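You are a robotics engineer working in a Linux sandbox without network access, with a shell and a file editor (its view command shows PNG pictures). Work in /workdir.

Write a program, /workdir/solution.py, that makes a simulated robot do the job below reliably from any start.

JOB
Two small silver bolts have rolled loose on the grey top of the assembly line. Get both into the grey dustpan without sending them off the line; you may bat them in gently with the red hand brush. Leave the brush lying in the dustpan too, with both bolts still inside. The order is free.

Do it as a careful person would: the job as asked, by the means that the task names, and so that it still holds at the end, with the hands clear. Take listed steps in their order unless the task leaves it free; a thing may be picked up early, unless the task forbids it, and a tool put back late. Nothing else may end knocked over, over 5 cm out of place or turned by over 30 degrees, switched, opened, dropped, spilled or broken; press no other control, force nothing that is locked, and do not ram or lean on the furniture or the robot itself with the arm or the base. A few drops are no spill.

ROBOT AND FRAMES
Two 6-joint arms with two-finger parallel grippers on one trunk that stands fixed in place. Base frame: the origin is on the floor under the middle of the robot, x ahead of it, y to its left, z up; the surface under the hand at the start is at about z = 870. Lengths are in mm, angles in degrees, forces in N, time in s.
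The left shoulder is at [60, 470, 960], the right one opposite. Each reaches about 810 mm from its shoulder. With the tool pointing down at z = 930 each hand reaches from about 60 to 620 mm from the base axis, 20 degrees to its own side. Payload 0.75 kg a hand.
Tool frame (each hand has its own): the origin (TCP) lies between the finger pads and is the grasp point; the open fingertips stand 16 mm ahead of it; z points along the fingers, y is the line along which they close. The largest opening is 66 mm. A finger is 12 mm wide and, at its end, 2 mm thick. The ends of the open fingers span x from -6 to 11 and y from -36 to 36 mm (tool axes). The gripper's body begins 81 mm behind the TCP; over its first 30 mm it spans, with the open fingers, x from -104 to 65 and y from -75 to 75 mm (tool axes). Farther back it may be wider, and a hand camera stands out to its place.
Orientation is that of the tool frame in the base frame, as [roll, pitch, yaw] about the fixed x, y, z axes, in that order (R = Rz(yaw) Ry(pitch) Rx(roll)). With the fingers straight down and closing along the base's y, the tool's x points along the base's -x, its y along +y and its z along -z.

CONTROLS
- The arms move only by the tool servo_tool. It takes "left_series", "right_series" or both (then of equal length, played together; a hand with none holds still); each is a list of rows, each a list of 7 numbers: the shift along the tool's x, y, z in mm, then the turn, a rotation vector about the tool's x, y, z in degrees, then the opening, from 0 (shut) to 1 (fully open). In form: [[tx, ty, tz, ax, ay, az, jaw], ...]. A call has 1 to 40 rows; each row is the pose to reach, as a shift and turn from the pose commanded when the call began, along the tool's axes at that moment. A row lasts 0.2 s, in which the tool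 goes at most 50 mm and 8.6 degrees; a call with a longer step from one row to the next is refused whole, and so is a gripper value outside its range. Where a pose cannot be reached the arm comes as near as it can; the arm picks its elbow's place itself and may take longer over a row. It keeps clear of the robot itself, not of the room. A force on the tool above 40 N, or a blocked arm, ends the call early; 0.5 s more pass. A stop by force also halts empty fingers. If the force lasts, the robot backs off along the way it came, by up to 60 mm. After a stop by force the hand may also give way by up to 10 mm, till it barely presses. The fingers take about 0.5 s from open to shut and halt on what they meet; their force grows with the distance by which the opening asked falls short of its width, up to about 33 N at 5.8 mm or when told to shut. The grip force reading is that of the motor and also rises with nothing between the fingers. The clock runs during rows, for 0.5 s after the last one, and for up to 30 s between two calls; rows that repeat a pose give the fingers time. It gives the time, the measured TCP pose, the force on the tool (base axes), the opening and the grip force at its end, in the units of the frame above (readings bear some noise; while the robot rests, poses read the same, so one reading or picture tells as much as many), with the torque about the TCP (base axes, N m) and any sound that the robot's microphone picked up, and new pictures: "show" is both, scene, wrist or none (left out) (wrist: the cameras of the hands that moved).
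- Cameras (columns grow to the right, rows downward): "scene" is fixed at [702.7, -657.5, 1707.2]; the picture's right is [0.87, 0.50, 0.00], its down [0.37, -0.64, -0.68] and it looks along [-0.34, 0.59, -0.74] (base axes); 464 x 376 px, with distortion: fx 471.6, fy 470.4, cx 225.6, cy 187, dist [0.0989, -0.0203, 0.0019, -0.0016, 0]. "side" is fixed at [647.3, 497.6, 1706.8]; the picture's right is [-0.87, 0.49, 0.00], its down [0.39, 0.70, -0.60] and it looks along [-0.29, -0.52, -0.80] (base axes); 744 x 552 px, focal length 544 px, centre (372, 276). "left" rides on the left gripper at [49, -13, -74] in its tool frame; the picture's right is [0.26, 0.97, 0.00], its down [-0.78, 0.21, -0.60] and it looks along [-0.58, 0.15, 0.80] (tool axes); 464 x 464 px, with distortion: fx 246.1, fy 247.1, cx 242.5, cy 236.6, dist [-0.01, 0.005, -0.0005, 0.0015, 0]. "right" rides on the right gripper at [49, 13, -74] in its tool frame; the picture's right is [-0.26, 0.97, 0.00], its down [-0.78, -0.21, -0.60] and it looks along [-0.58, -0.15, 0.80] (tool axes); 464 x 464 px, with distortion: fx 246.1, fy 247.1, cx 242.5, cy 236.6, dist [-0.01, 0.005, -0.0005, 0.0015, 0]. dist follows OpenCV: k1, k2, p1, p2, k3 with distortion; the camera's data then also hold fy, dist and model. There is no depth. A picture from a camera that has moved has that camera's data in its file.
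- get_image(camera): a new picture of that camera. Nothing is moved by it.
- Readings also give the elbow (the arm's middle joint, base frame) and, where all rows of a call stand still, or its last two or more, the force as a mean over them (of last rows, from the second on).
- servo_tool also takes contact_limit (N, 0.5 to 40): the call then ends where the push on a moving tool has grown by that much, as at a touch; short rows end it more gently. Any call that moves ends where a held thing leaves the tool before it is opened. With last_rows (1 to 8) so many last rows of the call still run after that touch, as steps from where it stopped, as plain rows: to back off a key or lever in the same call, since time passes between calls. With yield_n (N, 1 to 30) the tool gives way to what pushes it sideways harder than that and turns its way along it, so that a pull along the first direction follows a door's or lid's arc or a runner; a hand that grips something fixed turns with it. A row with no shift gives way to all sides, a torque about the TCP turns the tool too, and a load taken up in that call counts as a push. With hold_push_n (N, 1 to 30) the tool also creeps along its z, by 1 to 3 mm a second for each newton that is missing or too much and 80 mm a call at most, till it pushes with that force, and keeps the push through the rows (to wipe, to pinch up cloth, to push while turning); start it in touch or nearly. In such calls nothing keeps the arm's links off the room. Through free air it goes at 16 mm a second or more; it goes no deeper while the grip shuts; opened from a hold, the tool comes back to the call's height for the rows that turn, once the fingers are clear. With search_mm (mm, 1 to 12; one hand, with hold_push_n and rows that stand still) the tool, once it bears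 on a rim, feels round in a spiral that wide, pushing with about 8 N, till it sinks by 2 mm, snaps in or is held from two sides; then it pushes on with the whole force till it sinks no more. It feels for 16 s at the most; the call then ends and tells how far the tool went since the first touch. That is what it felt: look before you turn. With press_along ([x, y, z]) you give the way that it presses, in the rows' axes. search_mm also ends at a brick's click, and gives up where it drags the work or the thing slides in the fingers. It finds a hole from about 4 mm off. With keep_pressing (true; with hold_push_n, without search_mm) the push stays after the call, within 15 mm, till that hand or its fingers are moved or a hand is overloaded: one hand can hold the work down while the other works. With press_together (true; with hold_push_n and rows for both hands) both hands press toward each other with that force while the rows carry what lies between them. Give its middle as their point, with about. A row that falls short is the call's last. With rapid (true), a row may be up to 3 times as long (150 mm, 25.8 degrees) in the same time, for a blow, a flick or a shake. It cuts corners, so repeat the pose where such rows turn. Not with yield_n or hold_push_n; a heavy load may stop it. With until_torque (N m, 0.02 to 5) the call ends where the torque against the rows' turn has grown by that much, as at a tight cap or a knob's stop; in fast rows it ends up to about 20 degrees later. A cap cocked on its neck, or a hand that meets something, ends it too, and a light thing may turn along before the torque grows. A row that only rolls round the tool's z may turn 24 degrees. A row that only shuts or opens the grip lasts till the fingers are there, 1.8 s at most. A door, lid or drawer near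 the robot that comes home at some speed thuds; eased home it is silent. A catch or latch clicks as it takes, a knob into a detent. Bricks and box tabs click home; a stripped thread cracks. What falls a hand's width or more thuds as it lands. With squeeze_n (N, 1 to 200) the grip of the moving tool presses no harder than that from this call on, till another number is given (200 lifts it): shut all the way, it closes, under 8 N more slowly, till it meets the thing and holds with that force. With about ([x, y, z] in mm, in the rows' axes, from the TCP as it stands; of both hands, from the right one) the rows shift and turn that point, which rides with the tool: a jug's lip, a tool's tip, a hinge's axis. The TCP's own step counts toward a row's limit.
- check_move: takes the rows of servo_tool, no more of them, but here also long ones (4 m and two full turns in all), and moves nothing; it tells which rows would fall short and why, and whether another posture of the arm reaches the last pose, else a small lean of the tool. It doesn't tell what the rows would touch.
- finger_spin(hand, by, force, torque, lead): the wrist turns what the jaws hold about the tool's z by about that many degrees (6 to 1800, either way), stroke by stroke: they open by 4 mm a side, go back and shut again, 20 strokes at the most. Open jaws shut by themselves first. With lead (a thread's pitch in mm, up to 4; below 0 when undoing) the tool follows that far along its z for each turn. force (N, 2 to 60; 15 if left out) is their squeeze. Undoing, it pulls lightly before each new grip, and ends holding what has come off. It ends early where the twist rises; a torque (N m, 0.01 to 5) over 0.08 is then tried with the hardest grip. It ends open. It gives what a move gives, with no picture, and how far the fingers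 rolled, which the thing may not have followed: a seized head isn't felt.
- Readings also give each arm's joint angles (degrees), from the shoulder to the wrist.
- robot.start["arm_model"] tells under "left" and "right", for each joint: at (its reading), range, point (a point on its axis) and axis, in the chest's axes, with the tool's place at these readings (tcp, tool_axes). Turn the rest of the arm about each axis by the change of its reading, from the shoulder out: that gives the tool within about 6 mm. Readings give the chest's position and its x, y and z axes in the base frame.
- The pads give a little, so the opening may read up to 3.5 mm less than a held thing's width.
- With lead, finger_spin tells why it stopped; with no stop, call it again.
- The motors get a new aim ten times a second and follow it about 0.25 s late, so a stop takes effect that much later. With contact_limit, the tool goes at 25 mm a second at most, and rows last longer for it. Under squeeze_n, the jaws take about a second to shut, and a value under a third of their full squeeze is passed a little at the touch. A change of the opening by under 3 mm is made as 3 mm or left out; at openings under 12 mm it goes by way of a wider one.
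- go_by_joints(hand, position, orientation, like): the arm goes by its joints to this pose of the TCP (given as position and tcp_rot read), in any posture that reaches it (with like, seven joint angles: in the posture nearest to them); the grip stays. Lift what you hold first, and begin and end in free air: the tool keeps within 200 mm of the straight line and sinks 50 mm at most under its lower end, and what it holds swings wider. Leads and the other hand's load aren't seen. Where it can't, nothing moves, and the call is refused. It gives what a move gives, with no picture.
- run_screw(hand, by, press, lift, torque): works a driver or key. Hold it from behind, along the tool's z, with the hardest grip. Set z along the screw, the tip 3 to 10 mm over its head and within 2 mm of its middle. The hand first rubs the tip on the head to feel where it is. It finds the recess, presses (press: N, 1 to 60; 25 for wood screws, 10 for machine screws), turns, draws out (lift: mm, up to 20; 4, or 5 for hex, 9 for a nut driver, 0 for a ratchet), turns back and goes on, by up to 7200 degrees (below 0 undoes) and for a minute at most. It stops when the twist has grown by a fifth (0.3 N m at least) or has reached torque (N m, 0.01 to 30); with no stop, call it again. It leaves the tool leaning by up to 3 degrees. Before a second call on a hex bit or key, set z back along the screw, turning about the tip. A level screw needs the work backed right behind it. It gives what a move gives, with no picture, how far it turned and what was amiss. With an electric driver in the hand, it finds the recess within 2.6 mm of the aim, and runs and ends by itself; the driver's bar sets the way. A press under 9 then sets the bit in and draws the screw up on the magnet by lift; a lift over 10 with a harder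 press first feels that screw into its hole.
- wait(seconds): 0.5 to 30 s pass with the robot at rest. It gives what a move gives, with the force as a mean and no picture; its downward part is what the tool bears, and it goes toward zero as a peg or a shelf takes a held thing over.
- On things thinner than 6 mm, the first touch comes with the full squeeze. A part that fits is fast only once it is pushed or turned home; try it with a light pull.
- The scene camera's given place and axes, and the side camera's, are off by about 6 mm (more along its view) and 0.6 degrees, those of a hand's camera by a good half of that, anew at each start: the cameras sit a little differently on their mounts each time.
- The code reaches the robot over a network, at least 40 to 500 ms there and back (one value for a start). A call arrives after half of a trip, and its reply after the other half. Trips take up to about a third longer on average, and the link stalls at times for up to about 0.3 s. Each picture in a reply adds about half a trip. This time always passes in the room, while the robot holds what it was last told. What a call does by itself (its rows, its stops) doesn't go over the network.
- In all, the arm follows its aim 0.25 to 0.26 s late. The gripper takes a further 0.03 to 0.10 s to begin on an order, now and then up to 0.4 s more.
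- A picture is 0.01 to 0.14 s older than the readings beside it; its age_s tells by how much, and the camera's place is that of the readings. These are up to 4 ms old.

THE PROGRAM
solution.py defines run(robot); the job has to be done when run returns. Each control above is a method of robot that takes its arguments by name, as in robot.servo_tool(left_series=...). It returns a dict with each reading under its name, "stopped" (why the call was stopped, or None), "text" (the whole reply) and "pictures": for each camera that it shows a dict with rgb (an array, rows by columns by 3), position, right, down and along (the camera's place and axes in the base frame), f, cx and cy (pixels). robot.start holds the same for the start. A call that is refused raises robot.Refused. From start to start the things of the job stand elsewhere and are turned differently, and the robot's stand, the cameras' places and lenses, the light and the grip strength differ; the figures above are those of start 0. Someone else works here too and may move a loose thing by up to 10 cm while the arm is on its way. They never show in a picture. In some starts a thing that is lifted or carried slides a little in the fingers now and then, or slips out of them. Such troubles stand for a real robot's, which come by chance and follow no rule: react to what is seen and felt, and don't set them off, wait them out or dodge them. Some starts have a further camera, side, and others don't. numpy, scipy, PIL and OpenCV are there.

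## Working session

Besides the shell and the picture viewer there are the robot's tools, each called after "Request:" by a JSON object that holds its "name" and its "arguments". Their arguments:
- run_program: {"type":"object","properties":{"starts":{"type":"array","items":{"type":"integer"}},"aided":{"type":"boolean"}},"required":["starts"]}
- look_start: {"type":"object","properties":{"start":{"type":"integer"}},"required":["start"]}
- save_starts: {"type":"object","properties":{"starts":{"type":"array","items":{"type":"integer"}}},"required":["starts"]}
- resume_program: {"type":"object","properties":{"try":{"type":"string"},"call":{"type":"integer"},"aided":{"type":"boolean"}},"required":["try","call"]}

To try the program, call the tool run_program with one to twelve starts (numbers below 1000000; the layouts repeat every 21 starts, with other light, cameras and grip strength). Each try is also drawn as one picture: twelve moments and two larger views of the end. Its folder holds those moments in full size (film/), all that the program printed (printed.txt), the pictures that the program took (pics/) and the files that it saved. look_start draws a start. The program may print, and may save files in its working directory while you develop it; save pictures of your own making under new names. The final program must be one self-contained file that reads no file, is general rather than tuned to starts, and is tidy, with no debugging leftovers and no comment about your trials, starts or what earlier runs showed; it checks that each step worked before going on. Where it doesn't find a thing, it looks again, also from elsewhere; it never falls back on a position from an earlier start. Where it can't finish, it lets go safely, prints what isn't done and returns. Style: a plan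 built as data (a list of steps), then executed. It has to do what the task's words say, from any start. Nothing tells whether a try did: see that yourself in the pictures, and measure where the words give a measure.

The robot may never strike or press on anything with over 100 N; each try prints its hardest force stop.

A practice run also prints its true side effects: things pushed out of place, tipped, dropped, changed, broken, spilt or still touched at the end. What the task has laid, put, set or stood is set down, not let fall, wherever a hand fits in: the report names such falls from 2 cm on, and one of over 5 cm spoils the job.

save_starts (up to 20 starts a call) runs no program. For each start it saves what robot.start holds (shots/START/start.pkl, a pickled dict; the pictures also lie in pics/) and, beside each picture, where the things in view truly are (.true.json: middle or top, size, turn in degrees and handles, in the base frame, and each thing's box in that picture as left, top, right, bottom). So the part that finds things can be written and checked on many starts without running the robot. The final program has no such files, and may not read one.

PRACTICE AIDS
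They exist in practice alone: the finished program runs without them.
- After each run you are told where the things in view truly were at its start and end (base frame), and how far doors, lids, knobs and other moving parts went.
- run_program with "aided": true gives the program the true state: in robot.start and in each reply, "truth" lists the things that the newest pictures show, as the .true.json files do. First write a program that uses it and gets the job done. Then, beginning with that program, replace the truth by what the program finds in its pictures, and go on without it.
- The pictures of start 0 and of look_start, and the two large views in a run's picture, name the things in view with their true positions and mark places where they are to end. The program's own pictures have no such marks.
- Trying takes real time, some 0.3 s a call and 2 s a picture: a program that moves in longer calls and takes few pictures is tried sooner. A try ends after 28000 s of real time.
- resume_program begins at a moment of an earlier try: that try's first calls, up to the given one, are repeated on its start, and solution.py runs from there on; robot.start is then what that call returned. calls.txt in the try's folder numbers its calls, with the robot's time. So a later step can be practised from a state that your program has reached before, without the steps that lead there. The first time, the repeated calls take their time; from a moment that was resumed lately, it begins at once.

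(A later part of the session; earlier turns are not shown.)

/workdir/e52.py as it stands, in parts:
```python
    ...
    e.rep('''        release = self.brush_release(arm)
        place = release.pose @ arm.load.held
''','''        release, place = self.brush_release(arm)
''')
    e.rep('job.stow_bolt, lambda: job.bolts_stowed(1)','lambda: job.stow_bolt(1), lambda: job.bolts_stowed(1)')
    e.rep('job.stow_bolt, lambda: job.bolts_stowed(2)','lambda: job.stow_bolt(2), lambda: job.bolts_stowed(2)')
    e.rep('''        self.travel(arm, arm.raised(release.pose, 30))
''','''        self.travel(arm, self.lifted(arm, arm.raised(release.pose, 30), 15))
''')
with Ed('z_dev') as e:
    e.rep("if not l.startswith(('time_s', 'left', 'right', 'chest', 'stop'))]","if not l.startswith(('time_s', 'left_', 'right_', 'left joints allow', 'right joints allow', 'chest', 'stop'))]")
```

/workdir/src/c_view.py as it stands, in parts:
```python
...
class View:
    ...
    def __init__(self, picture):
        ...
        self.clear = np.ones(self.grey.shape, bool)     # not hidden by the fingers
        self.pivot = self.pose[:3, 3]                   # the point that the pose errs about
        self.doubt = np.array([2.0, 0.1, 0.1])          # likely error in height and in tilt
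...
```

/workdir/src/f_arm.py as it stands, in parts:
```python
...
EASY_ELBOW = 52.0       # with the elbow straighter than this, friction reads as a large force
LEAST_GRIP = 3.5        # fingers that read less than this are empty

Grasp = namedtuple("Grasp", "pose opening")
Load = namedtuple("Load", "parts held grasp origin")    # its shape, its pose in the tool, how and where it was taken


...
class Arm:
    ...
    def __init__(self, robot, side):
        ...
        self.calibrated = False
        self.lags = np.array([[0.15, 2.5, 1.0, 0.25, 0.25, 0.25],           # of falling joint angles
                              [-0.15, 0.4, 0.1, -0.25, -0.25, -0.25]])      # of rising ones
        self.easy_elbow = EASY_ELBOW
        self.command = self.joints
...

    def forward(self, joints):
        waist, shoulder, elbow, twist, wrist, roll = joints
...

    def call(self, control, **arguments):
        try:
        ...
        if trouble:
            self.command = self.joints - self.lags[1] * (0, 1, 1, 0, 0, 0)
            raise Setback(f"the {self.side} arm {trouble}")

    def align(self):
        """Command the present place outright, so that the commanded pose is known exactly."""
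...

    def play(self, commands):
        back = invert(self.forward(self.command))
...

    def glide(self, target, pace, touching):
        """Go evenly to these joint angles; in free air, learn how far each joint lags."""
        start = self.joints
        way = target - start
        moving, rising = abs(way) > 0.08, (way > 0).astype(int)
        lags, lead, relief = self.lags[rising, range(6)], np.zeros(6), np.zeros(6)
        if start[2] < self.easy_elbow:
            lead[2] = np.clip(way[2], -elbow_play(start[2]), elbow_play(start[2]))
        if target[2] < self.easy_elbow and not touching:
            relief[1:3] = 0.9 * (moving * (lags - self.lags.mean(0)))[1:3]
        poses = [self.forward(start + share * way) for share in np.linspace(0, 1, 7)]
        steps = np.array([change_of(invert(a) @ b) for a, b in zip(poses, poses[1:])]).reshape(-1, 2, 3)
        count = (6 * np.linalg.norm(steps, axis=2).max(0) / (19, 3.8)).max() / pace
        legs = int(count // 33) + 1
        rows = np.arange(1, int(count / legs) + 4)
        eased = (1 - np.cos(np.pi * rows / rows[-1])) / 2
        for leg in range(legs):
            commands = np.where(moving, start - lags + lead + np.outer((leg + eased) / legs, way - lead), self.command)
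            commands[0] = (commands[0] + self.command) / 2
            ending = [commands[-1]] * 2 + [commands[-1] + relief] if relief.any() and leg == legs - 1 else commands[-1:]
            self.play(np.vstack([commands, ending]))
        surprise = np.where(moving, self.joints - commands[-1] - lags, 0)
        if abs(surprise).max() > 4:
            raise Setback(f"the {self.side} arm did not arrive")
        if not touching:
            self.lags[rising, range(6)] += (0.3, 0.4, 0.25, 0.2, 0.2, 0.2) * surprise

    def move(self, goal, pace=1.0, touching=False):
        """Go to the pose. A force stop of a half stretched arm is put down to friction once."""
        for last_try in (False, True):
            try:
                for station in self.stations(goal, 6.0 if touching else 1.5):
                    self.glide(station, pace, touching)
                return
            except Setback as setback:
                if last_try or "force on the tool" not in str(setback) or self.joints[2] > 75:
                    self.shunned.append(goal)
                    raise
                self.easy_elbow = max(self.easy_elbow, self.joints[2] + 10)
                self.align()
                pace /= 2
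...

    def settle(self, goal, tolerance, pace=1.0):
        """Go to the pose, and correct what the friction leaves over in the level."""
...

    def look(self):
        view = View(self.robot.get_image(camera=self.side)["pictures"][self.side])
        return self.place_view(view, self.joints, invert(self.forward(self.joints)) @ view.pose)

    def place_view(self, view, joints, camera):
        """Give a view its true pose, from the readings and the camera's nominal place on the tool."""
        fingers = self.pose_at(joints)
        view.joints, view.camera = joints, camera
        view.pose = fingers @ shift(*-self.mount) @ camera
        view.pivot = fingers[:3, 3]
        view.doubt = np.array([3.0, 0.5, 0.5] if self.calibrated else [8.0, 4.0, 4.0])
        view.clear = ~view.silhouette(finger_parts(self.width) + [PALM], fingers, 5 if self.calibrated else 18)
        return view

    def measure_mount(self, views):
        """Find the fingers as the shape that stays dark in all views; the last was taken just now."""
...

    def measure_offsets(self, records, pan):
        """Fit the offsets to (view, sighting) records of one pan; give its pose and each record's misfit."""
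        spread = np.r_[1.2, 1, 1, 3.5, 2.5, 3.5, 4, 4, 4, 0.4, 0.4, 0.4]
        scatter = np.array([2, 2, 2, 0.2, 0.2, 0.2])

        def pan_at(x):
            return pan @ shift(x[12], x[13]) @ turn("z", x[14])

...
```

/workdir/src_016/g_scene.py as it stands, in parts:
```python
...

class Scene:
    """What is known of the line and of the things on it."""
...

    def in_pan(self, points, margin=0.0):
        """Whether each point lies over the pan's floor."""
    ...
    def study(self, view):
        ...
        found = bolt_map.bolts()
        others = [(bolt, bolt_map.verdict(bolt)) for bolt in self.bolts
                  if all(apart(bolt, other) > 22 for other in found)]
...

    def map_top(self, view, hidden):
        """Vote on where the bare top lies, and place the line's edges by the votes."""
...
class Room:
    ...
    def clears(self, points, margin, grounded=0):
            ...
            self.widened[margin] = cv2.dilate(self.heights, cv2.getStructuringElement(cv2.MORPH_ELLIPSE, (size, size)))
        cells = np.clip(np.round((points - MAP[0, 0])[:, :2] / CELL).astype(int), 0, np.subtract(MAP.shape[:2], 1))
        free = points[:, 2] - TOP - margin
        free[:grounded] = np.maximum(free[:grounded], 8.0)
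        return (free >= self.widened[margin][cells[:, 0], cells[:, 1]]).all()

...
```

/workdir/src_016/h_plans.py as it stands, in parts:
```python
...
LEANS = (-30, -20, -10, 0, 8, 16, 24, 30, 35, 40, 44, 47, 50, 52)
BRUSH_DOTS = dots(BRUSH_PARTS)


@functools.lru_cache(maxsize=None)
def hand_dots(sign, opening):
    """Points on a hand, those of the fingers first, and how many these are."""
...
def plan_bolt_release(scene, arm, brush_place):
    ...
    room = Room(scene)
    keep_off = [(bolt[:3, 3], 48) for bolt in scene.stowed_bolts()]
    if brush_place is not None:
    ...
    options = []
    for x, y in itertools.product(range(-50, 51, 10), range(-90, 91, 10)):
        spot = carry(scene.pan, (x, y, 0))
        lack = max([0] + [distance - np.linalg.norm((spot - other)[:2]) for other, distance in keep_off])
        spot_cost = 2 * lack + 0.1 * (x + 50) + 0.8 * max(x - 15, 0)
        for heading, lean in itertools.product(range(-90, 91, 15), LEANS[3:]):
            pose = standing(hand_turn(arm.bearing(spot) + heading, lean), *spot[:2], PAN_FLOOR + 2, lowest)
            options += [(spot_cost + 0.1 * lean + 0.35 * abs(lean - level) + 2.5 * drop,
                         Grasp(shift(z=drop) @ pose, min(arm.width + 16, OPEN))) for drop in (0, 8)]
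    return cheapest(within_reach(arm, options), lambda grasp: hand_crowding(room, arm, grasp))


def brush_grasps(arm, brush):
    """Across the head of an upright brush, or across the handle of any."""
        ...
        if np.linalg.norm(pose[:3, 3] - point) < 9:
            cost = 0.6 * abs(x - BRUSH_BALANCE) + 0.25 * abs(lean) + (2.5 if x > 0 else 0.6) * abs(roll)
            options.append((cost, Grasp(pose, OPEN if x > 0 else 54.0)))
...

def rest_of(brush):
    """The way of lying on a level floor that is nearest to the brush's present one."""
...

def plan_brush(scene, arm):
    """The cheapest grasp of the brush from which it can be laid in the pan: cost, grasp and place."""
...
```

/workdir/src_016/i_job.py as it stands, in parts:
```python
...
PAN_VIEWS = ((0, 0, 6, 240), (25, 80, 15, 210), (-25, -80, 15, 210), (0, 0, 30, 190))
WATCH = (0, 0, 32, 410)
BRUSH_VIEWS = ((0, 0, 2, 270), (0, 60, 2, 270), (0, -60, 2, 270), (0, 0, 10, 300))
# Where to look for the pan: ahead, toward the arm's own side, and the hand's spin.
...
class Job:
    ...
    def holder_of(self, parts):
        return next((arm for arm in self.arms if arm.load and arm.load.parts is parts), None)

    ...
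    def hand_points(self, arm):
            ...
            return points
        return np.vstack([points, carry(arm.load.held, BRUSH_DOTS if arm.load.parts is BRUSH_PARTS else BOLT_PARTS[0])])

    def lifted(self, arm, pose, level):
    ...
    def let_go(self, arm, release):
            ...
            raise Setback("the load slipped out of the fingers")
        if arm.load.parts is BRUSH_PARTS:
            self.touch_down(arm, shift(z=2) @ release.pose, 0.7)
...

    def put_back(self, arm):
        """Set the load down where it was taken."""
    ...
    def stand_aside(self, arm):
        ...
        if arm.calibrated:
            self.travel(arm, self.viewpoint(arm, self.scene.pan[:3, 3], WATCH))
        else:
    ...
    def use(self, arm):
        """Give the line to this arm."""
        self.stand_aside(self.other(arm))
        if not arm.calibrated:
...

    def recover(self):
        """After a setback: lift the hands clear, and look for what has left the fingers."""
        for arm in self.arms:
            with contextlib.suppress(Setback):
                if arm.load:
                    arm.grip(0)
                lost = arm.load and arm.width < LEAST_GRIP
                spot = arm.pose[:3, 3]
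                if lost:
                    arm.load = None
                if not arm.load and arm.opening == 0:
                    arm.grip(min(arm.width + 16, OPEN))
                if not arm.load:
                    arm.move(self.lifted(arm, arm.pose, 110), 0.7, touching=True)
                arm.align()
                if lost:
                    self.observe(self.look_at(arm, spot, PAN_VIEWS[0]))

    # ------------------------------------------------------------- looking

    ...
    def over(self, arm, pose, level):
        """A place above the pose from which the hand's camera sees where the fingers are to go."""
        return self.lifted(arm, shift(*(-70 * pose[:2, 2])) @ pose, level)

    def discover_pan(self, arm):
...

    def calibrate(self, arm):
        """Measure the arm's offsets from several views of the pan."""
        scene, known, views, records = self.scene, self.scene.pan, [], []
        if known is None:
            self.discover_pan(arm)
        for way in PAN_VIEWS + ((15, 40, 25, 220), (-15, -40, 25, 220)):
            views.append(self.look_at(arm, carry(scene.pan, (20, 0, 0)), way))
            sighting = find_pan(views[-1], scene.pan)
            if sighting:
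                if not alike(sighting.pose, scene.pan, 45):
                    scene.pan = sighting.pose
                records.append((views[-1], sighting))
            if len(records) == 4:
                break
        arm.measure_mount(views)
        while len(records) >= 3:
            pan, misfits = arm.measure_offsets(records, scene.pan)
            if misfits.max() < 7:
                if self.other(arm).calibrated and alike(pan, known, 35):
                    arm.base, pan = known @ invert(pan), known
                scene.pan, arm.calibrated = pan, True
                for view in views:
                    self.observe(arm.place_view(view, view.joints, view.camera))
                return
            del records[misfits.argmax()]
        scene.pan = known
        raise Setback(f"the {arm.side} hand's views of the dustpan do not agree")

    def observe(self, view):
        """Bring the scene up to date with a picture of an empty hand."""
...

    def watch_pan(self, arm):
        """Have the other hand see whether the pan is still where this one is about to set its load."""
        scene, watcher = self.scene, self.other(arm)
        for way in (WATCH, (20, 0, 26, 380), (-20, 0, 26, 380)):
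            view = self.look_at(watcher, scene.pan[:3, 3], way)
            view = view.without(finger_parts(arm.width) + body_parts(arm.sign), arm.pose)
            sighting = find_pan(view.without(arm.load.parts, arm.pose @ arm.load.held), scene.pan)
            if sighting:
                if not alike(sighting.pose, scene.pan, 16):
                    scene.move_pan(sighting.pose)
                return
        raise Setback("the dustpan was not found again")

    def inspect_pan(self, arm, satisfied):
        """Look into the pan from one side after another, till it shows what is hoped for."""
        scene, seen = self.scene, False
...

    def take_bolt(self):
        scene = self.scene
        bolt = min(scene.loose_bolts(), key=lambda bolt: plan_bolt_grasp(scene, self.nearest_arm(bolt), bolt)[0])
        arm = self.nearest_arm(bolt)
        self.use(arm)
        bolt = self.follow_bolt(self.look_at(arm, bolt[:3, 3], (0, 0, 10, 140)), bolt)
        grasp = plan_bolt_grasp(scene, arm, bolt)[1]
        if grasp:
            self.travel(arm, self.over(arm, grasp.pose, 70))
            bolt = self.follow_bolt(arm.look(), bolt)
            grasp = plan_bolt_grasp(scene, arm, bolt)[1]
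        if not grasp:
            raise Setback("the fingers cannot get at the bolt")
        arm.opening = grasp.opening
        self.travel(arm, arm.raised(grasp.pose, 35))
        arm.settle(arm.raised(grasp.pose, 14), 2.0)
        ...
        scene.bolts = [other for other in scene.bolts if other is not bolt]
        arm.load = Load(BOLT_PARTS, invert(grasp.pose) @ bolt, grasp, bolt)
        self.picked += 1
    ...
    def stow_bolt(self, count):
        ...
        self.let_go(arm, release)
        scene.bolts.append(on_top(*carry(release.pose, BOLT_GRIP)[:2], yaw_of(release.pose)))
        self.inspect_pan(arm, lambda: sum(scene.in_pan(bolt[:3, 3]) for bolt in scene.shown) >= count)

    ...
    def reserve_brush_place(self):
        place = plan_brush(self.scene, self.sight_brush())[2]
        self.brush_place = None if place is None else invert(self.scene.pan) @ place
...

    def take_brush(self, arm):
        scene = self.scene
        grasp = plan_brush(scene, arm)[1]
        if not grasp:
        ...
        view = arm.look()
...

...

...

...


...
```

```bash
cd /workdir && cp -r src src_019 && cat > e61.py <<'E'
from ed import Ed
with Ed('f_arm') as e:
    e.rep('''LEAST_GRIP =''','''STIFF_ELBOW = 38.0      # and with it straighter than this, only moves by joints lift the arm evenly enough
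LEAST_GRIP =''')
    e.rep('''Load = namedtuple("Load", "parts held grasp origin")    # its shape, its pose in the tool, how and where it was taken
''','''# A load's shape, its pose in the tool, how and where it was taken, and how far it may have drooped unseen.
Load = namedtuple("Load", "parts held grasp origin droop", defaults=[0.0])
''')
    e.span('        self.lags = np.array','        self.easy_elbow = EASY','''        self.lags = np.array([[0.15, 2.65, 0.75, 0.25, 0.3, 0.25],          # of falling joint angles
                              [-0.15, 0.4, -0.05, -0.25, -0.1, -0.25]])     # of rising ones
''')
    e.rep('''    def forward(self, joints):''','''    def holds(self, parts):
        return self.load is not None and self.load.parts is parts

    def lags_at(self, joints):
        """How far each joint trails its command, falling and rising; the weight on it adds to what was learnt."""
        stretch = np.linalg.norm((carry(self.forward(joints), (0, 0, -HAND)) - self.shoulder)[:2]) - 495
        lags = self.lags.copy()
        lags[:, 1] += stretch * np.array([0.0051, 0.0021])
        lags[:, 1:3] += 0.33 * self.holds(BRUSH_PARTS)
        return lags

    def forward(self, joints):''')
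    e.rep('''    def call(self, control''','''    def backed(self, pose, height):
        """The pose lifted by that height in the plane between the fingers."""
        x, y, z = pose[:3, 1]
        return self.raised(shift(*(-height * z / (1 - z * z) * np.array([x, y]))) @ pose, height)

    def call(self, control''')
    e.rep('self.joints - self.lags[1] * (0, 1, 1, 0, 0, 0)','self.joints - self.lags_at(self.joints)[1] * (0, 1, 1, 0, 0, 0)')
    e.span('    def align(self):','    def play(','''    def send(self, command):
        pose = self.forward(command)
        self.call("go_by_joints", hand=self.side, position=pose[:3, 3].tolist(),
                  orientation=Rotation.from_matrix(pose[:3, :3]).as_euler("xyz", degrees=True).tolist(),
                  like=np.insert(command * self.mirror, 2, 0).tolist())
        self.command = command

    def align(self):
        """Command the present place outright, so that the commanded pose is known exactly."""
        with contextlib.suppress(Setback):
            self.send(self.joints - self.lags_at(self.joints).mean(0))

''')
    e.span('    def glide(self','    def settle(','''    def glide(self, target, pace, touching):
        """Go evenly to these joint angles; in free air, learn how far each joint lags."""
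        start = self.joints
        way = target - start
        moving, rising = abs(way) > 0.08, (way > 0).astype(int)
        first, last = (joints - self.lags_at(joints)[rising, range(6)] for joints in (start, target))
        if start[2] < self.easy_elbow:
            first[2] += np.clip(way[2], -elbow_play(start[2]), elbow_play(start[2]))
        first, last = np.where(moving, (first, last), self.command)
        relief = []
        if target[2] < self.easy_elbow and not touching:
            slack = moving * (target - self.lags_at(target).mean(0) - last)
            relief = [last + slack * (0, 0.9, 0.9, 0, 0, 0)]
        poses = [self.forward(start + share * way) for share in np.linspace(0, 1, 7)]
        steps = np.array([change_of(invert(a) @ b) for a, b in zip(poses, poses[1:])]).reshape(-1, 2, 3)
        count = (6 * np.linalg.norm(steps, axis=2).max(0) / (19, 3.8)).max()
        if way[1] < -1 and max(start[2], target[2]) < STIFF_ELBOW:
            for command in (*np.linspace(first, last, int(count / 3) + 2), *relief):
                self.send(command)
        else:
            legs = int(count / pace // 33) + 1
            rows = np.arange(1, int(count / pace / legs) + 4)
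            for leg in range(legs):
                commands = first + np.outer((leg + (1 - np.cos(np.pi * rows / rows[-1])) / 2) / legs, last - first)
                commands[0] = (commands[0] + self.command) / 2
                self.play([*commands, *([last, last] + relief if relief and leg == legs - 1 else commands[-1:])])
        surprise = np.where(moving, self.joints - target, 0)
        if abs(surprise).max() > 4:
            raise Setback(f"the {self.side} arm did not arrive")
        if not touching:
            self.lags[rising, range(6)] += (0.25, 0.3, 0.15, 0.15, 0.15, 0.15) * surprise

    def move(self, goal, pace=1.0, touching=False):
        """Go to the pose. A half stretched arm's force stop is put down to friction: once, or thrice in a lift."""
        for stops in itertools.count():
            try:
                for station in self.stations(goal, 6.0 if touching else 1.5):
                    self.glide(station, pace, touching)
                return
            except Setback as setback:
                patience = 3 if goal[2, 3] > self.pose[2, 3] + 5 else 1
                if stops >= patience or "force on the tool" not in str(setback) or self.joints[2] > 75:
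                    self.shunned.append(goal)
                    raise
                self.easy_elbow = max(self.easy_elbow, self.joints[2] + 10)
                self.align()
                pace = min(pace, 0.5)

    def ease(self):
        """Stop pressing, and stay in touch."""
        self.play([self.joints - np.average(self.lags_at(self.joints), axis=0, weights=(1, 4))] * 2)

''')
    e.span('    def look(self):','    def measure_mount','''    def look(self):
        view = View(self.robot.get_image(camera=self.side)["pictures"][self.side])
        view.joints, view.camera = self.joints, invert(self.forward(self.joints)) @ view.pose
        return self.place_view(view, self.calibrated)

    def place_view(self, view, calibrated=True):
        """Give a view its true pose, from the readings and the camera's nominal place on the tool."""
        fingers = self.pose_at(view.joints)
        view.pose = fingers @ shift(*-self.mount) @ view.camera
        view.pivot = fingers[:3, 3]
        view.doubt = np.array([3.0, 0.5, 0.5] if calibrated else [8.0, 4.0, 4.0])
        view.clear = ~view.silhouette(finger_parts(self.width) + [PALM], fingers, 5 if calibrated else 18)
        return view

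''')
    e.rep('''    def measure_offsets(self, records, pan):
        """Fit''','''    def measure_offsets(self, records, pan):
        """Fit the offsets, use them to find the pan's edges anew in each view, and fit them again."""
        pan = self.fit_offsets(records, pan)[0]
        return self.fit_offsets([(view, fit_pan(self.place_view(view), pan)) for view, _ in records], pan)

    def fit_offsets(self, records, pan):
        """Fit''')
with Ed('c_view') as e:
    e.rep('''        self.pivot = self''','''        self.joints = self.camera = None                # the arm's readings, and the camera's pose on the tool
        self.pivot = self''')
with Ed('g_scene') as e:
    e.span('        others = [(bolt, bolt_map','    def map_top','''        others = self.bolts
        for bolt in found:
            match = min(others, key=functools.partial(apart, bolt), default=None)
            others = [other for other in others if other is not match or apart(other, bolt) > 22]
        verdicts = [bolt_map.verdict(other) * all(apart(other, bolt) > 22 for bolt in found) for other in others]
        self.bolts = found + [other for other, verdict in zip(others, verdicts) if verdict >= 0]
        self.shown = found + [other for other, verdict in zip(others, verdicts) if verdict > 0]

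    def forget(self, bolt):
        self.bolts = [other for other in self.bolts if other is not bolt]

''')
    e.rep('''    def in_pan(self''','''    def seen_bare(self, points):
        return (self.bare_votes > self.other_votes)[cells_of(points)]

    def in_pan(self''')
    e.rep('''class Scene:''','''def cells_of(points):
    """The indices of the map's cells that lie under the points."""
    cells = np.round((points - MAP[0, 0])[:, :2] / CELL).astype(int)
    return tuple(np.clip(cells, 0, np.subtract(MAP.shape[:2], 1)).T)


class Scene:''')
    e.rep('''        cells = np.clip(np.round((points - MAP[0, 0])[:, :2] / CELL).astype(int), 0, np.subtract(MAP.shape[:2], 1))
''','')
    e.rep('[cells[:, 0], cells[:, 1]]','[cells_of(points)]')
with Ed('h_plans') as e:
    e.rep('''BRUSH_DOTS = dots(BRUSH_PARTS)
''','''BRUSH_DOTS = dots(BRUSH_PARTS)

# How to take the brush, where on the line to set it down for a better hold if at all, and its place in the pan.
BrushPlan = namedtuple("BrushPlan", "grasp stage place")
''')
    e.rep('(bolt[:3, 3], 48)','(bolt[:3, 3], 42)')
    e.rep('''    for x, y in itertools.product(range(-50, 51, 10), range(-90, 91, 10)):''','''    for x, y in itertools.product(range(-60, 51, 10), range(-90, 91, 10)):''')
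    e.rep('0.1 * (x + 50)','0.1 * abs(x + 50)')
    e.rep('''            options += [(spot_cost + 0.1 * lean + 0.35 * abs(lean - level) + 2.5 * drop,
                         Grasp(shift(z=drop) @ pose, min(arm.width + 16, OPEN))) for drop in (0, 8)]
''','''            options += [(spot_cost + 0.1 * lean + 0.35 * abs(lean - level) + price,
                         Grasp(shift(z=drop) @ pose, min(arm.width + 16, OPEN)))
                        for drop, price in ((0, 0), (8, 20), (15, 60), (32, 200))]
''')
    e.rep('def brush_grasps(arm, brush):','def brush_grasps(brush):')
    e.span('            cost = 0.6 * abs(x - BRUSH','def rest_of','''            cost = np.interp(x, (-110, BRUSH_BALANCE, 65, 80, 95, 110), (87, 0, 20, 45, 80, 130))
            cost += 0.25 * abs(lean) + (2.5 if x > 0 else 0.6) * abs(roll)
            options.append((cost, Grasp(pose, OPEN if x > 0 else 54.0)))
    return options


def likely_droop(hand, brush):
    """The turn about the fingers' closing line by which the brush may come to hang from this hold."""
    lever = np.cross(carry(brush, (BRUSH_BALANCE, 0, BRUSH_AXIS)) - hand[:3, 3], (0, 0, -1)) @ hand[:3, 1]
    return np.sign(lever) * np.interp(abs(lever), (25, 70), (0, 18))


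def brush_places(scene, room, rest):
    """Costs and poses of the brush in the pan: its head on the floor, its middle near the pan's.

    The handle of a brush that is not upright may lie on a wall.
    """
    head, handle = dots(BRISTLES + BRUSH_HEAD), dots(BRUSH_HANDLE)
    foot, places = np.vstack(BRISTLES + BRUSH_HEAD), []
    slants = [(slant, shift(140) @ turn("y", slant) @ shift(-140) @ rest)
              for slant in ((0,) if rest is BRUSH_RESTS[0] else (0, 6, 11, 15, 19))]
    for yaw, x, y in itertools.product(range(0, 360, 12), range(-48, 61, 12), range(-72, 73, 12)):
        spot = scene.pan @ shift(x, y, PAN_FLOOR) @ turn("z", yaw)
        if not scene.in_pan(carry(spot @ rest, foot)).all():
            continue
        end = np.array([x - 23, y]) - 142 * turn("z", yaw)[:2, 0]
        cost = 0.3 * np.hypot(x, y) + 0.6 * max(x - 30, 0) + 0.2 * max((abs(end) - (107, PAN_SIDE)).max(), 0)
        for slant, lying in slants:
            if room.clears(carry(spot @ lying, handle), 2, len(handle)):
                points = carry(spot @ lying, head)
                cost += slant + room.crowding(points, len(head))
                cost += sum(1.5 * max(30 - np.linalg.norm((points - bolt[:3, 3])[:, :2], axis=1).min(), 0)
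                            for bolt in scene.bolts)
                places += [(cost, spot @ lying)] if cost < np.inf else []
                break
    return places


def brush_stages(scene, room, arm, hold, rest):
    """Costs and poses of the brush on the bare line at which it is easy to take with this hold."""
    options = [(0.04 * apart(spot, scene.brush) + 0.08 * abs(wrap(yaw_of(spot) - yaw_of(scene.brush))),
                hold._replace(pose=spot @ shift(z=-TOP) @ hold.pose))
               for spot in itertools.starmap(on_top, itertools.product(
                   np.arange(scene.near + 90, scene.far - 90, 30), -arm.sign * np.arange(100, 420, 30), range(0, 360, 15)))]
    stages = []
    for cost, grasp in within_reach(arm, options):
        stage = grasp.pose @ invert(hold.pose) @ shift(z=TOP) @ rest
        points = carry(stage, BRUSH_DOTS)
        if (cost < 45 and scene.seen_bare(points).mean() > 0.6 and scene.on_line(points - (20, 0, 0)).all()
                and room.clears(points, 25, len(points)) and hand_crowding(room, arm, grasp) == 0):
            stages.append((cost, stage))
    return stages


''')
    e.span('def plan_brush(scene',None,'''def plan_carry(scene, arm, places):
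    """The cheapest grasp of the brush from which it can be laid at one of the places: cost, grasp and place."""
    room, beside = Room(scene, brush=False), Room(scene)

    def release_for(grasp):
        return plan_brush_release(room, arm, places, invert(grasp.pose) @ scene.brush, grasp.opening)

    def surcharge(grasp):
        points, fingers = hand_dots(arm.sign, OPEN)
        crowding = hand_crowding(room, arm, grasp) + beside.crowding(carry(grasp.pose, points[fingers:]), 0) / 2
        return crowding if crowding == np.inf else crowding + release_for(grasp)[0]

    cost, grasp = cheapest(within_reach(arm, brush_grasps(scene.brush)), surcharge)
    return cost, grasp, grasp and release_for(grasp)[1].pose @ invert(grasp.pose) @ scene.brush


def plan_brush(scene, arm):
    """Straight into the pan, unless a much better hold can be had by setting the brush down elsewhere first."""
    room, rest = Room(scene, brush=False), rest_of(scene.brush)
    places, lying = brush_places(scene, room, rest), shift(z=TOP) @ rest

    def release_for(hold):
        return plan_brush_release(room, arm, places, invert(hold.pose) @ lying, hold.opening)

    cost, grasp, place = plan_carry(scene, arm, places)
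    if cost > 125:
        best, hold = cheapest(brush_grasps(lying), lambda hold: release_for(hold)[0])
        if best + 50 < cost:
            _, first, stage = plan_carry(scene, arm, brush_stages(scene, room, arm, hold, rest))
            if first:
                return BrushPlan(first, stage, release_for(hold)[1].pose @ invert(hold.pose) @ lying)
    return BrushPlan(grasp, None, place)
''')
E
python3 e61.py && cat > t61.py <<'E'
from t25 import *
import lib
_pc=lib.plan_carry; C=[]
def pc(*a):
    r=_pc(*a); C.append((round(r[0],0),len(a[2]))); return r
lib.plan_carry=pc
def ps(T): return f"({T[0,3]:.0f},{T[1,3]:.0f} y{yaw_of(T):.0f} s{np.degrees(np.arcsin(-T[2,0])):.0f})"
def one(sc,R):
    t=time.time(); C.clear(); p=plan_brush(sc,R); g=p.grasp
    if not g: return f"NONE {C} {time.time()-t:.0f}s",p
    rel=(p.place if p.stage is None else p.stage)@invert(sc.brush)@g.pose
    return f"{C} u{carry(invert(sc.brush),g.pose[:3,3])[0]:.0f} {desc(R,g)} > {R.joints_for(rel)[2:].round()} "+('pan '+ps(invert(sc.pan)@p.place) if p.stage is None else 'STAGE '+ps(p.stage))+f" {time.time()-t:.0f}s",p
if __name__=='__main__':
  for s in eval(sys.argv[1]):
    d,sc=world(s); L,R=Arm(Fake(d),'left'),Arm(Fake(d),'right'); P,B=sc.pan,sc.brush
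    for dx in eval(sys.argv[2]):
        sc.pan=shift(*dx[:2])@P; sc.brush=B@BRUSH_RESTS[dx[2] if len(dx)>2 else 0]
        o,p=one(sc,R); print(s,dx,o,flush=True)
        if p.stage is not None: sc.brush=p.stage; print('     then',one(sc,R)[0],flush=True)
E
python3 t61.py "[6]" "[(0,0),(58,0),(90,20)]"; python3 t61.py "[8,9,3,5,16]" "[(0,0)]"
```

```text
6 (0, 0) [(np.float64(274.0), 415), (np.float64(140.0), 541)] u64 lean 51 roll 10 q [ 38 -46  59  80] > [ 55. -48.  95. 123.] STAGE (504,-190 y120 s-0) 6s
     then [(np.float64(137.0), 415)] u-83 lean 35 roll 0 q [  50   33   96 -109] > [ 47.   6.  52. -10.] pan (-24,-12 y48 s-0) 9s
6 (58, 0) [(inf, 439), (np.float64(134.0), 521)] u64 lean 51 roll 10 q [ 38 -46  59  80] > [ 55. -48.  95. 123.] STAGE (504,-190 y120 s-0) 7s
     then [(np.float64(148.0), 439)] u-108 lean 35 roll 0 q [  45   33  100 -109] > [ 46.  11.  53. -19.] pan (-24,-48 y48 s-0) 11s
6 (90, 20) [(inf, 399), (np.float64(135.0), 552)] u64 lean 51 roll 10 q [ 38 -46  59  80] > [ 53. -47.  99. 126.] STAGE (534,-280 y105 s-0) 7s
     then [(np.float64(155.0), 399)] u-109 lean 47 roll 0 q [  59   43   97 -113] > [ 46.  18.  40. -25.] pan (-24,-48 y48 s-0) 10s
8 (0, 0) [(np.float64(111.0), 439)] u-58 lean 40 roll 0 q [89 -4 27  6] > [ 44.  29.  57. -49.] pan (0,-36 y72 s-0) 2s
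9 (0, 0) [(np.float64(88.0), 449)] u-33 lean 30 roll 0 q [111  -7  32  13] > [47. -3. 57.  5.] pan (36,36 y-120 s0) 2s
3 (0, 0) [(np.float64(60.0), 439)] u33 lean 35 roll 0 q [ 45   9  52 -15] > [ 39.  13.  56. -24.] pan (24,24 y-120 s-0) 1s
5 (0, 0) [(np.float64(82.0), 415)] u63 lean 40 roll 0 q [ 63 -37  92 114] > [ 44.  10.  47. -15.] pan (36,24 y-120 s0) 2s
16 (0, 0) [(np.float64(86.0), 442)] u63 lean 40 roll 0 q [101 -47  50  90] > [ 46.  11.  46. -17.] pan (48,12 y-132 s0) 2s
```

```bash
cd /workdir && cat > e62.py <<'E'
from ed import Ed
with Ed('i_job') as e:
    e.rep('''WATCH = (0, 0, 32, 410)
''','''MORE_PAN_VIEWS = ((15, 40, 25, 220), (-15, -40, 25, 220), (30, -20, 15, 260), (-30, 20, 15, 260))
WATCHES = ((0, 0, 32, 410), (20, 0, 26, 380), (-20, 0, 26, 380))
''')
    e.rep('''next((arm for arm in self.arms if arm.load and arm.load.parts is parts), None)''','''next((arm for arm in self.arms if arm.holds(parts)), None)''')
    e.rep('''        return np.vstack([points, carry(arm.load.held, BRUSH_DOTS if arm.load.parts is BRUSH_PARTS else BOLT_PARTS[0])])
''','''        load = BRUSH_DOTS if arm.holds(BRUSH_PARTS) else BOLT_PARTS[0]
        return np.vstack([points] + [carry(turn("y", droop) @ arm.load.held, load) for droop in {0, arm.load.droop}])
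''')
    e.span('        if arm.load.parts is BRUSH_PARTS:','    def put_back','''        place = release.pose @ arm.load.held
        if arm.holds(BRUSH_PARTS):
            self.touch_down(arm, shift(z=2) @ release.pose, 0.7)
            self.scene.brush = place
        else:
            arm.move(release.pose, touching=True)
            self.scene.bolts.append(on_top(*carry(release.pose, BOLT_GRIP)[:2], yaw_of(place)))
        arm.load = None
        arm.grip(min(arm.width + 7, release.opening))
        arm.grip(release.opening)
        arm.move(arm.backed(arm.pose, 30), 0.7, touching=True)
        arm.move(self.lifted(arm, arm.pose, 100))

''')
    e.rep('self.viewpoint(arm, self.scene.pan[:3, 3], WATCH))','self.viewpoint(arm, self.scene.pan[:3, 3], WATCHES[0]))')
    e.rep('''        """Give the line to this arm."""
''','''        """Give the line to this arm, with both hands empty."""
        for holder in self.arms:
            if holder.load:
                self.put_back(holder)
''')
    e.span('    def recover(self):','    # ------------------------------------------------------------- looking','''    def recover(self):
        """After a setback: lift the hands clear, and look for what is not in the fingers that were to hold it."""
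        for arm in self.arms:
            with contextlib.suppress(Setback):
                spot, shut = arm.pose[:3, 3], arm.opening == 0
                if arm.load:
                    arm.grip(0)
                    arm.load = arm.load if arm.width > LEAST_GRIP else None
                if shut and not arm.load:
                    arm.grip(min(arm.width + 16, OPEN))
                if not arm.load:
                    arm.move(self.lifted(arm, arm.pose, 110), 0.7, touching=True)
                arm.align()
                if shut and not arm.load:
                    self.observe(self.look_at(arm, spot, PAN_VIEWS[0]))

''')
    e.rep('''        return self.lifted(arm, shift(*(-70 * pose[:2, 2])) @ pose, level)
''','''        poses = shift(*(-70 * pose[:2, 2])) @ pose, pose
        return self.lifted(arm, max(poses, key=lambda each: min(arm.joints_for(each)[2], EASY_ELBOW)), level)
''')
    e.span('    def calibrate(self','    def observe','''    def calibrate(self, arm):
        """Measure the arm's offsets from views of the pan, taking more of them till enough agree."""
        scene, known, views, records = self.scene, self.scene.pan, [], []
        if known is None:
            self.discover_pan(arm)
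        for count, way in enumerate(PAN_VIEWS + MORE_PAN_VIEWS):
            views.append(self.look_at(arm, carry(scene.pan, (20, 0, 0)), way))
            sighting = find_pan(views[-1], scene.pan)
            if sighting:
                if not alike(sighting.pose, scene.pan, 45):
                    scene.pan = sighting.pose
                records.append((views[-1], sighting))
            least, tolerance = (4, 1.7) if count < 6 else (3, 3.0)
            if len(records) >= least:
                arm.measure_mount(views)
                pan, misfits = arm.measure_offsets(records, scene.pan)
                if misfits.max() < tolerance:
                    break
                del records[misfits.argmax()]
        else:
            scene.pan = known
            raise Setback(f"the {arm.side} hand's views of the dustpan do not agree")
        if self.other(arm).calibrated and alike(pan, known, 35):
            arm.base, pan = known @ invert(pan), known
        scene.pan, arm.calibrated = pan, True
        for view in views:
            self.observe(arm.place_view(view))

''')
    e.span('    def watch_pan(self','    def inspect_pan','''    def watch_pan(self, arm):
        """Have the other hand see whether the pan is still where this one is about to set its load; give that view."""
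        scene, watcher = self.scene, self.other(arm)
        for way in WATCHES:
            view = self.look_at(watcher, scene.pan[:3, 3], way)
            view = view.without(finger_parts(arm.width) + body_parts(arm.sign), arm.pose)
            sighting = find_pan(view.without(arm.load.parts, arm.pose @ arm.load.held), scene.pan)
            if sighting:
                if not alike(sighting.pose, scene.pan, 16):
                    scene.move_pan(sighting.pose)
                view.pose = scene.pan @ invert(sighting.pose) @ view.pose
                return view
        raise Setback("the dustpan was not found again")

''')
    e.span('    def take_bolt(self','        if not grasp:\n            raise Setback("the fingers cannot','''    def take_bolt(self):
        scene = self.scene
        bolt = min(scene.loose_bolts(), key=lambda bolt: plan_bolt_grasp(scene, self.nearest_arm(bolt), bolt)[0])
        arm = self.nearest_arm(bolt)
        self.use(arm)
        bolt = self.follow_bolt(self.look_at(arm, bolt[:3, 3], (0, 0, 10, 140)), bolt)
        shown, grasp = scene.shown, plan_bolt_grasp(scene, arm, bolt)[1]
        if grasp:
            self.travel(arm, self.over(arm, grasp.pose, 70))
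            bolt = self.follow_bolt(arm.look(), bolt)
            grasp = plan_bolt_grasp(scene, arm, bolt)[1]
        if all(apart(bolt, other) > 22 for other in shown + scene.shown):
            scene.forget(bolt)
            raise Setback("a close look does not show the bolt")
''')
    e.span('        arm.grip(0)\n        if not LEAST_GRIP','        arm.load = Load(BOLT','''        arm.grip(0)
        scene.forget(bolt)
        if not LEAST_GRIP < arm.width < 38:
            arm.shunned.append(grasp.pose)
            raise Setback("the fingers missed the bolt")
''')
    e.rep('''        scene.bolts.append(on_top(*carry(release.pose, BOLT_GRIP)[:2], yaw_of(release.pose)))
''','')
    e.rep('plan_brush(self.scene, self.sight_brush())[2]','plan_brush(self.scene, self.sight_brush()).place')
    e.rep('''    def take_brush(self, arm):
        scene = self.scene
        grasp = plan_brush(scene, arm)[1]
        if not grasp:
            raise Setback("the brush cannot be brought to the pan")
''','''    def take_brush(self, arm, grasp):
        scene = self.scene
''')
    e.rep('''        self.travel(arm, arm.raised(grasp.pose, 50))
        arm.settle(arm.raised(grasp.pose, 28), 3.0)''','''        self.travel(arm, arm.backed(grasp.pose, 50))
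        arm.settle(arm.backed(grasp.pose, 28), 3.0)''')
    e.span('        arm.load, scene.brush = Load(','    def brush_release','''        hand, scene.brush = arm.pose, None
        arm.load = Load(BRUSH_PARTS, invert(hand) @ seen, grasp._replace(pose=hand), seen, likely_droop(hand, seen))
        arm.move(self.lifted(arm, hand, 25), 0.7)

    def check_hold(self, arm, view):
        """Take over from the other hand's view how far the brush has drooped or slid, where that is plain."""
        hand, load = arm.pose, arm.load
        fits = [fit_brush(view, hand @ turn("y", droop) @ load.held, (5, 4, 4, 0, 4, 0), hand) for droop in (0, -15, 15, -40, 40)]
        seen = invert(hand) @ max(fits, key=lambda fit: fit[0])[1]
        if brush_match(view, hand @ seen) > 0.6:
            droop, slide = change_of(seen @ invert(load.held))[4], (invert(load.held) - invert(seen))[0, 3]
            held = turn("y", droop * (abs(droop) > 3)) @ load.held @ shift(slide * (abs(slide) > 9))
            arm.load = load._replace(held=held, droop=0.0)

''')
    e.span('    def brush_release','# ---------------------------------------------------------------- the plan','''    def brush_release(self, arm):
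        """The hand's pose at which to let go. The floor is to take back some droop, freeing the handle."""
        room, load = Room(self.scene), arm.load
        droop = change_of(load.held @ invert(load.origin) @ load.grasp.pose)[4]
        held = turn("y", -np.clip(droop, -10, 10)) @ load.held
        places = brush_places(self.scene, room, rest_of(load.origin))
        release = plan_brush_release(room, arm, places, held, load.grasp.opening)[1]
        if not release:
            arm.shunned.append(load.grasp.pose)
            self.put_back(arm)
            raise Setback("no place for the brush is within reach")
        return release

    def stow_brush(self):
        """Lay the brush in the pan, or else where it can be taken with a hold that reaches the pan."""
        scene, arm = self.scene, self.holder_of(BRUSH_PARTS)
        if not arm:
            arm = self.sight_brush()
            if scene.brush_stowed():
                return
            grasp, stage, _ = plan_brush(scene, arm)
            if not grasp:
                raise Setback("the brush cannot be brought to the pan")
            self.take_brush(arm, grasp)
            if stage is not None:
                self.let_go(arm, grasp._replace(pose=stage @ invert(arm.load.held)))
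                return
        self.travel(arm, self.lifted(arm, self.brush_release(arm).pose, 45))
        self.check_hold(arm, self.watch_pan(arm))
        self.let_go(arm, self.brush_release(arm))
        expected = scene.brush
        self.inspect_pan(arm, lambda: scene.brush is not expected)


''')
    e.rep('TRIES = 6','TRIES = 8')
with Ed('z_dev') as e:
    e.rep('''f"found {' '.join(_f(b) for b in r)} known''','''f"shown {' '.join(_f(b) for b in s.shown)} known''')
    e.span("_wrap(Job, 'check_grip'","_wrap(Arm, 'place_view'",'''_wrap(Job, 'check_hold', lambda r, j, a, v: f"{change_of(a.load.held @ invert(_ST['h0']))} match {brush_match(v, a.pose @ a.load.held):.2f} droop {a.load.droop:.0f} truth tilt {[t['tilt'] for t in _ST['truth'] or [] if 'brush' in t['name']]}")
_wrap(Job, 'take_brush', lambda r, j, a, g: _ST.update(h0=a.load.held))
''')
    e.span("_wrap(_G, 'plan_brush',","_wrap(Job, 'let_go'",'''_wrap(_G, 'plan_carry', lambda r, s, a, *x: f"cost {r[0]:.0f} " + (_g(a, r[1]) + f" u {carry(invert(s.brush), r[1].pose[:3,3])[0]:.0f} place {_f(r[2])} in pan {_f(shift(z=TOP) @ invert(s.pan) @ r[2])}" if r[1] else ''))
''')
    e.rep("start = a.joints; _glide(a, target, pace, touching); c = _ST['cmds']","start = a.joints; _glide(a, target, pace, touching); c = _ST.get('cmds', [start] * 2)")
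    e.rep("    _GL.append(dict(side=a.side,","    _GL.append(dict(side=a.side, lags=a.lags.copy(),")
E
python3 e62.py && ./build.sh dev
```

```text
1759 solution.py
```

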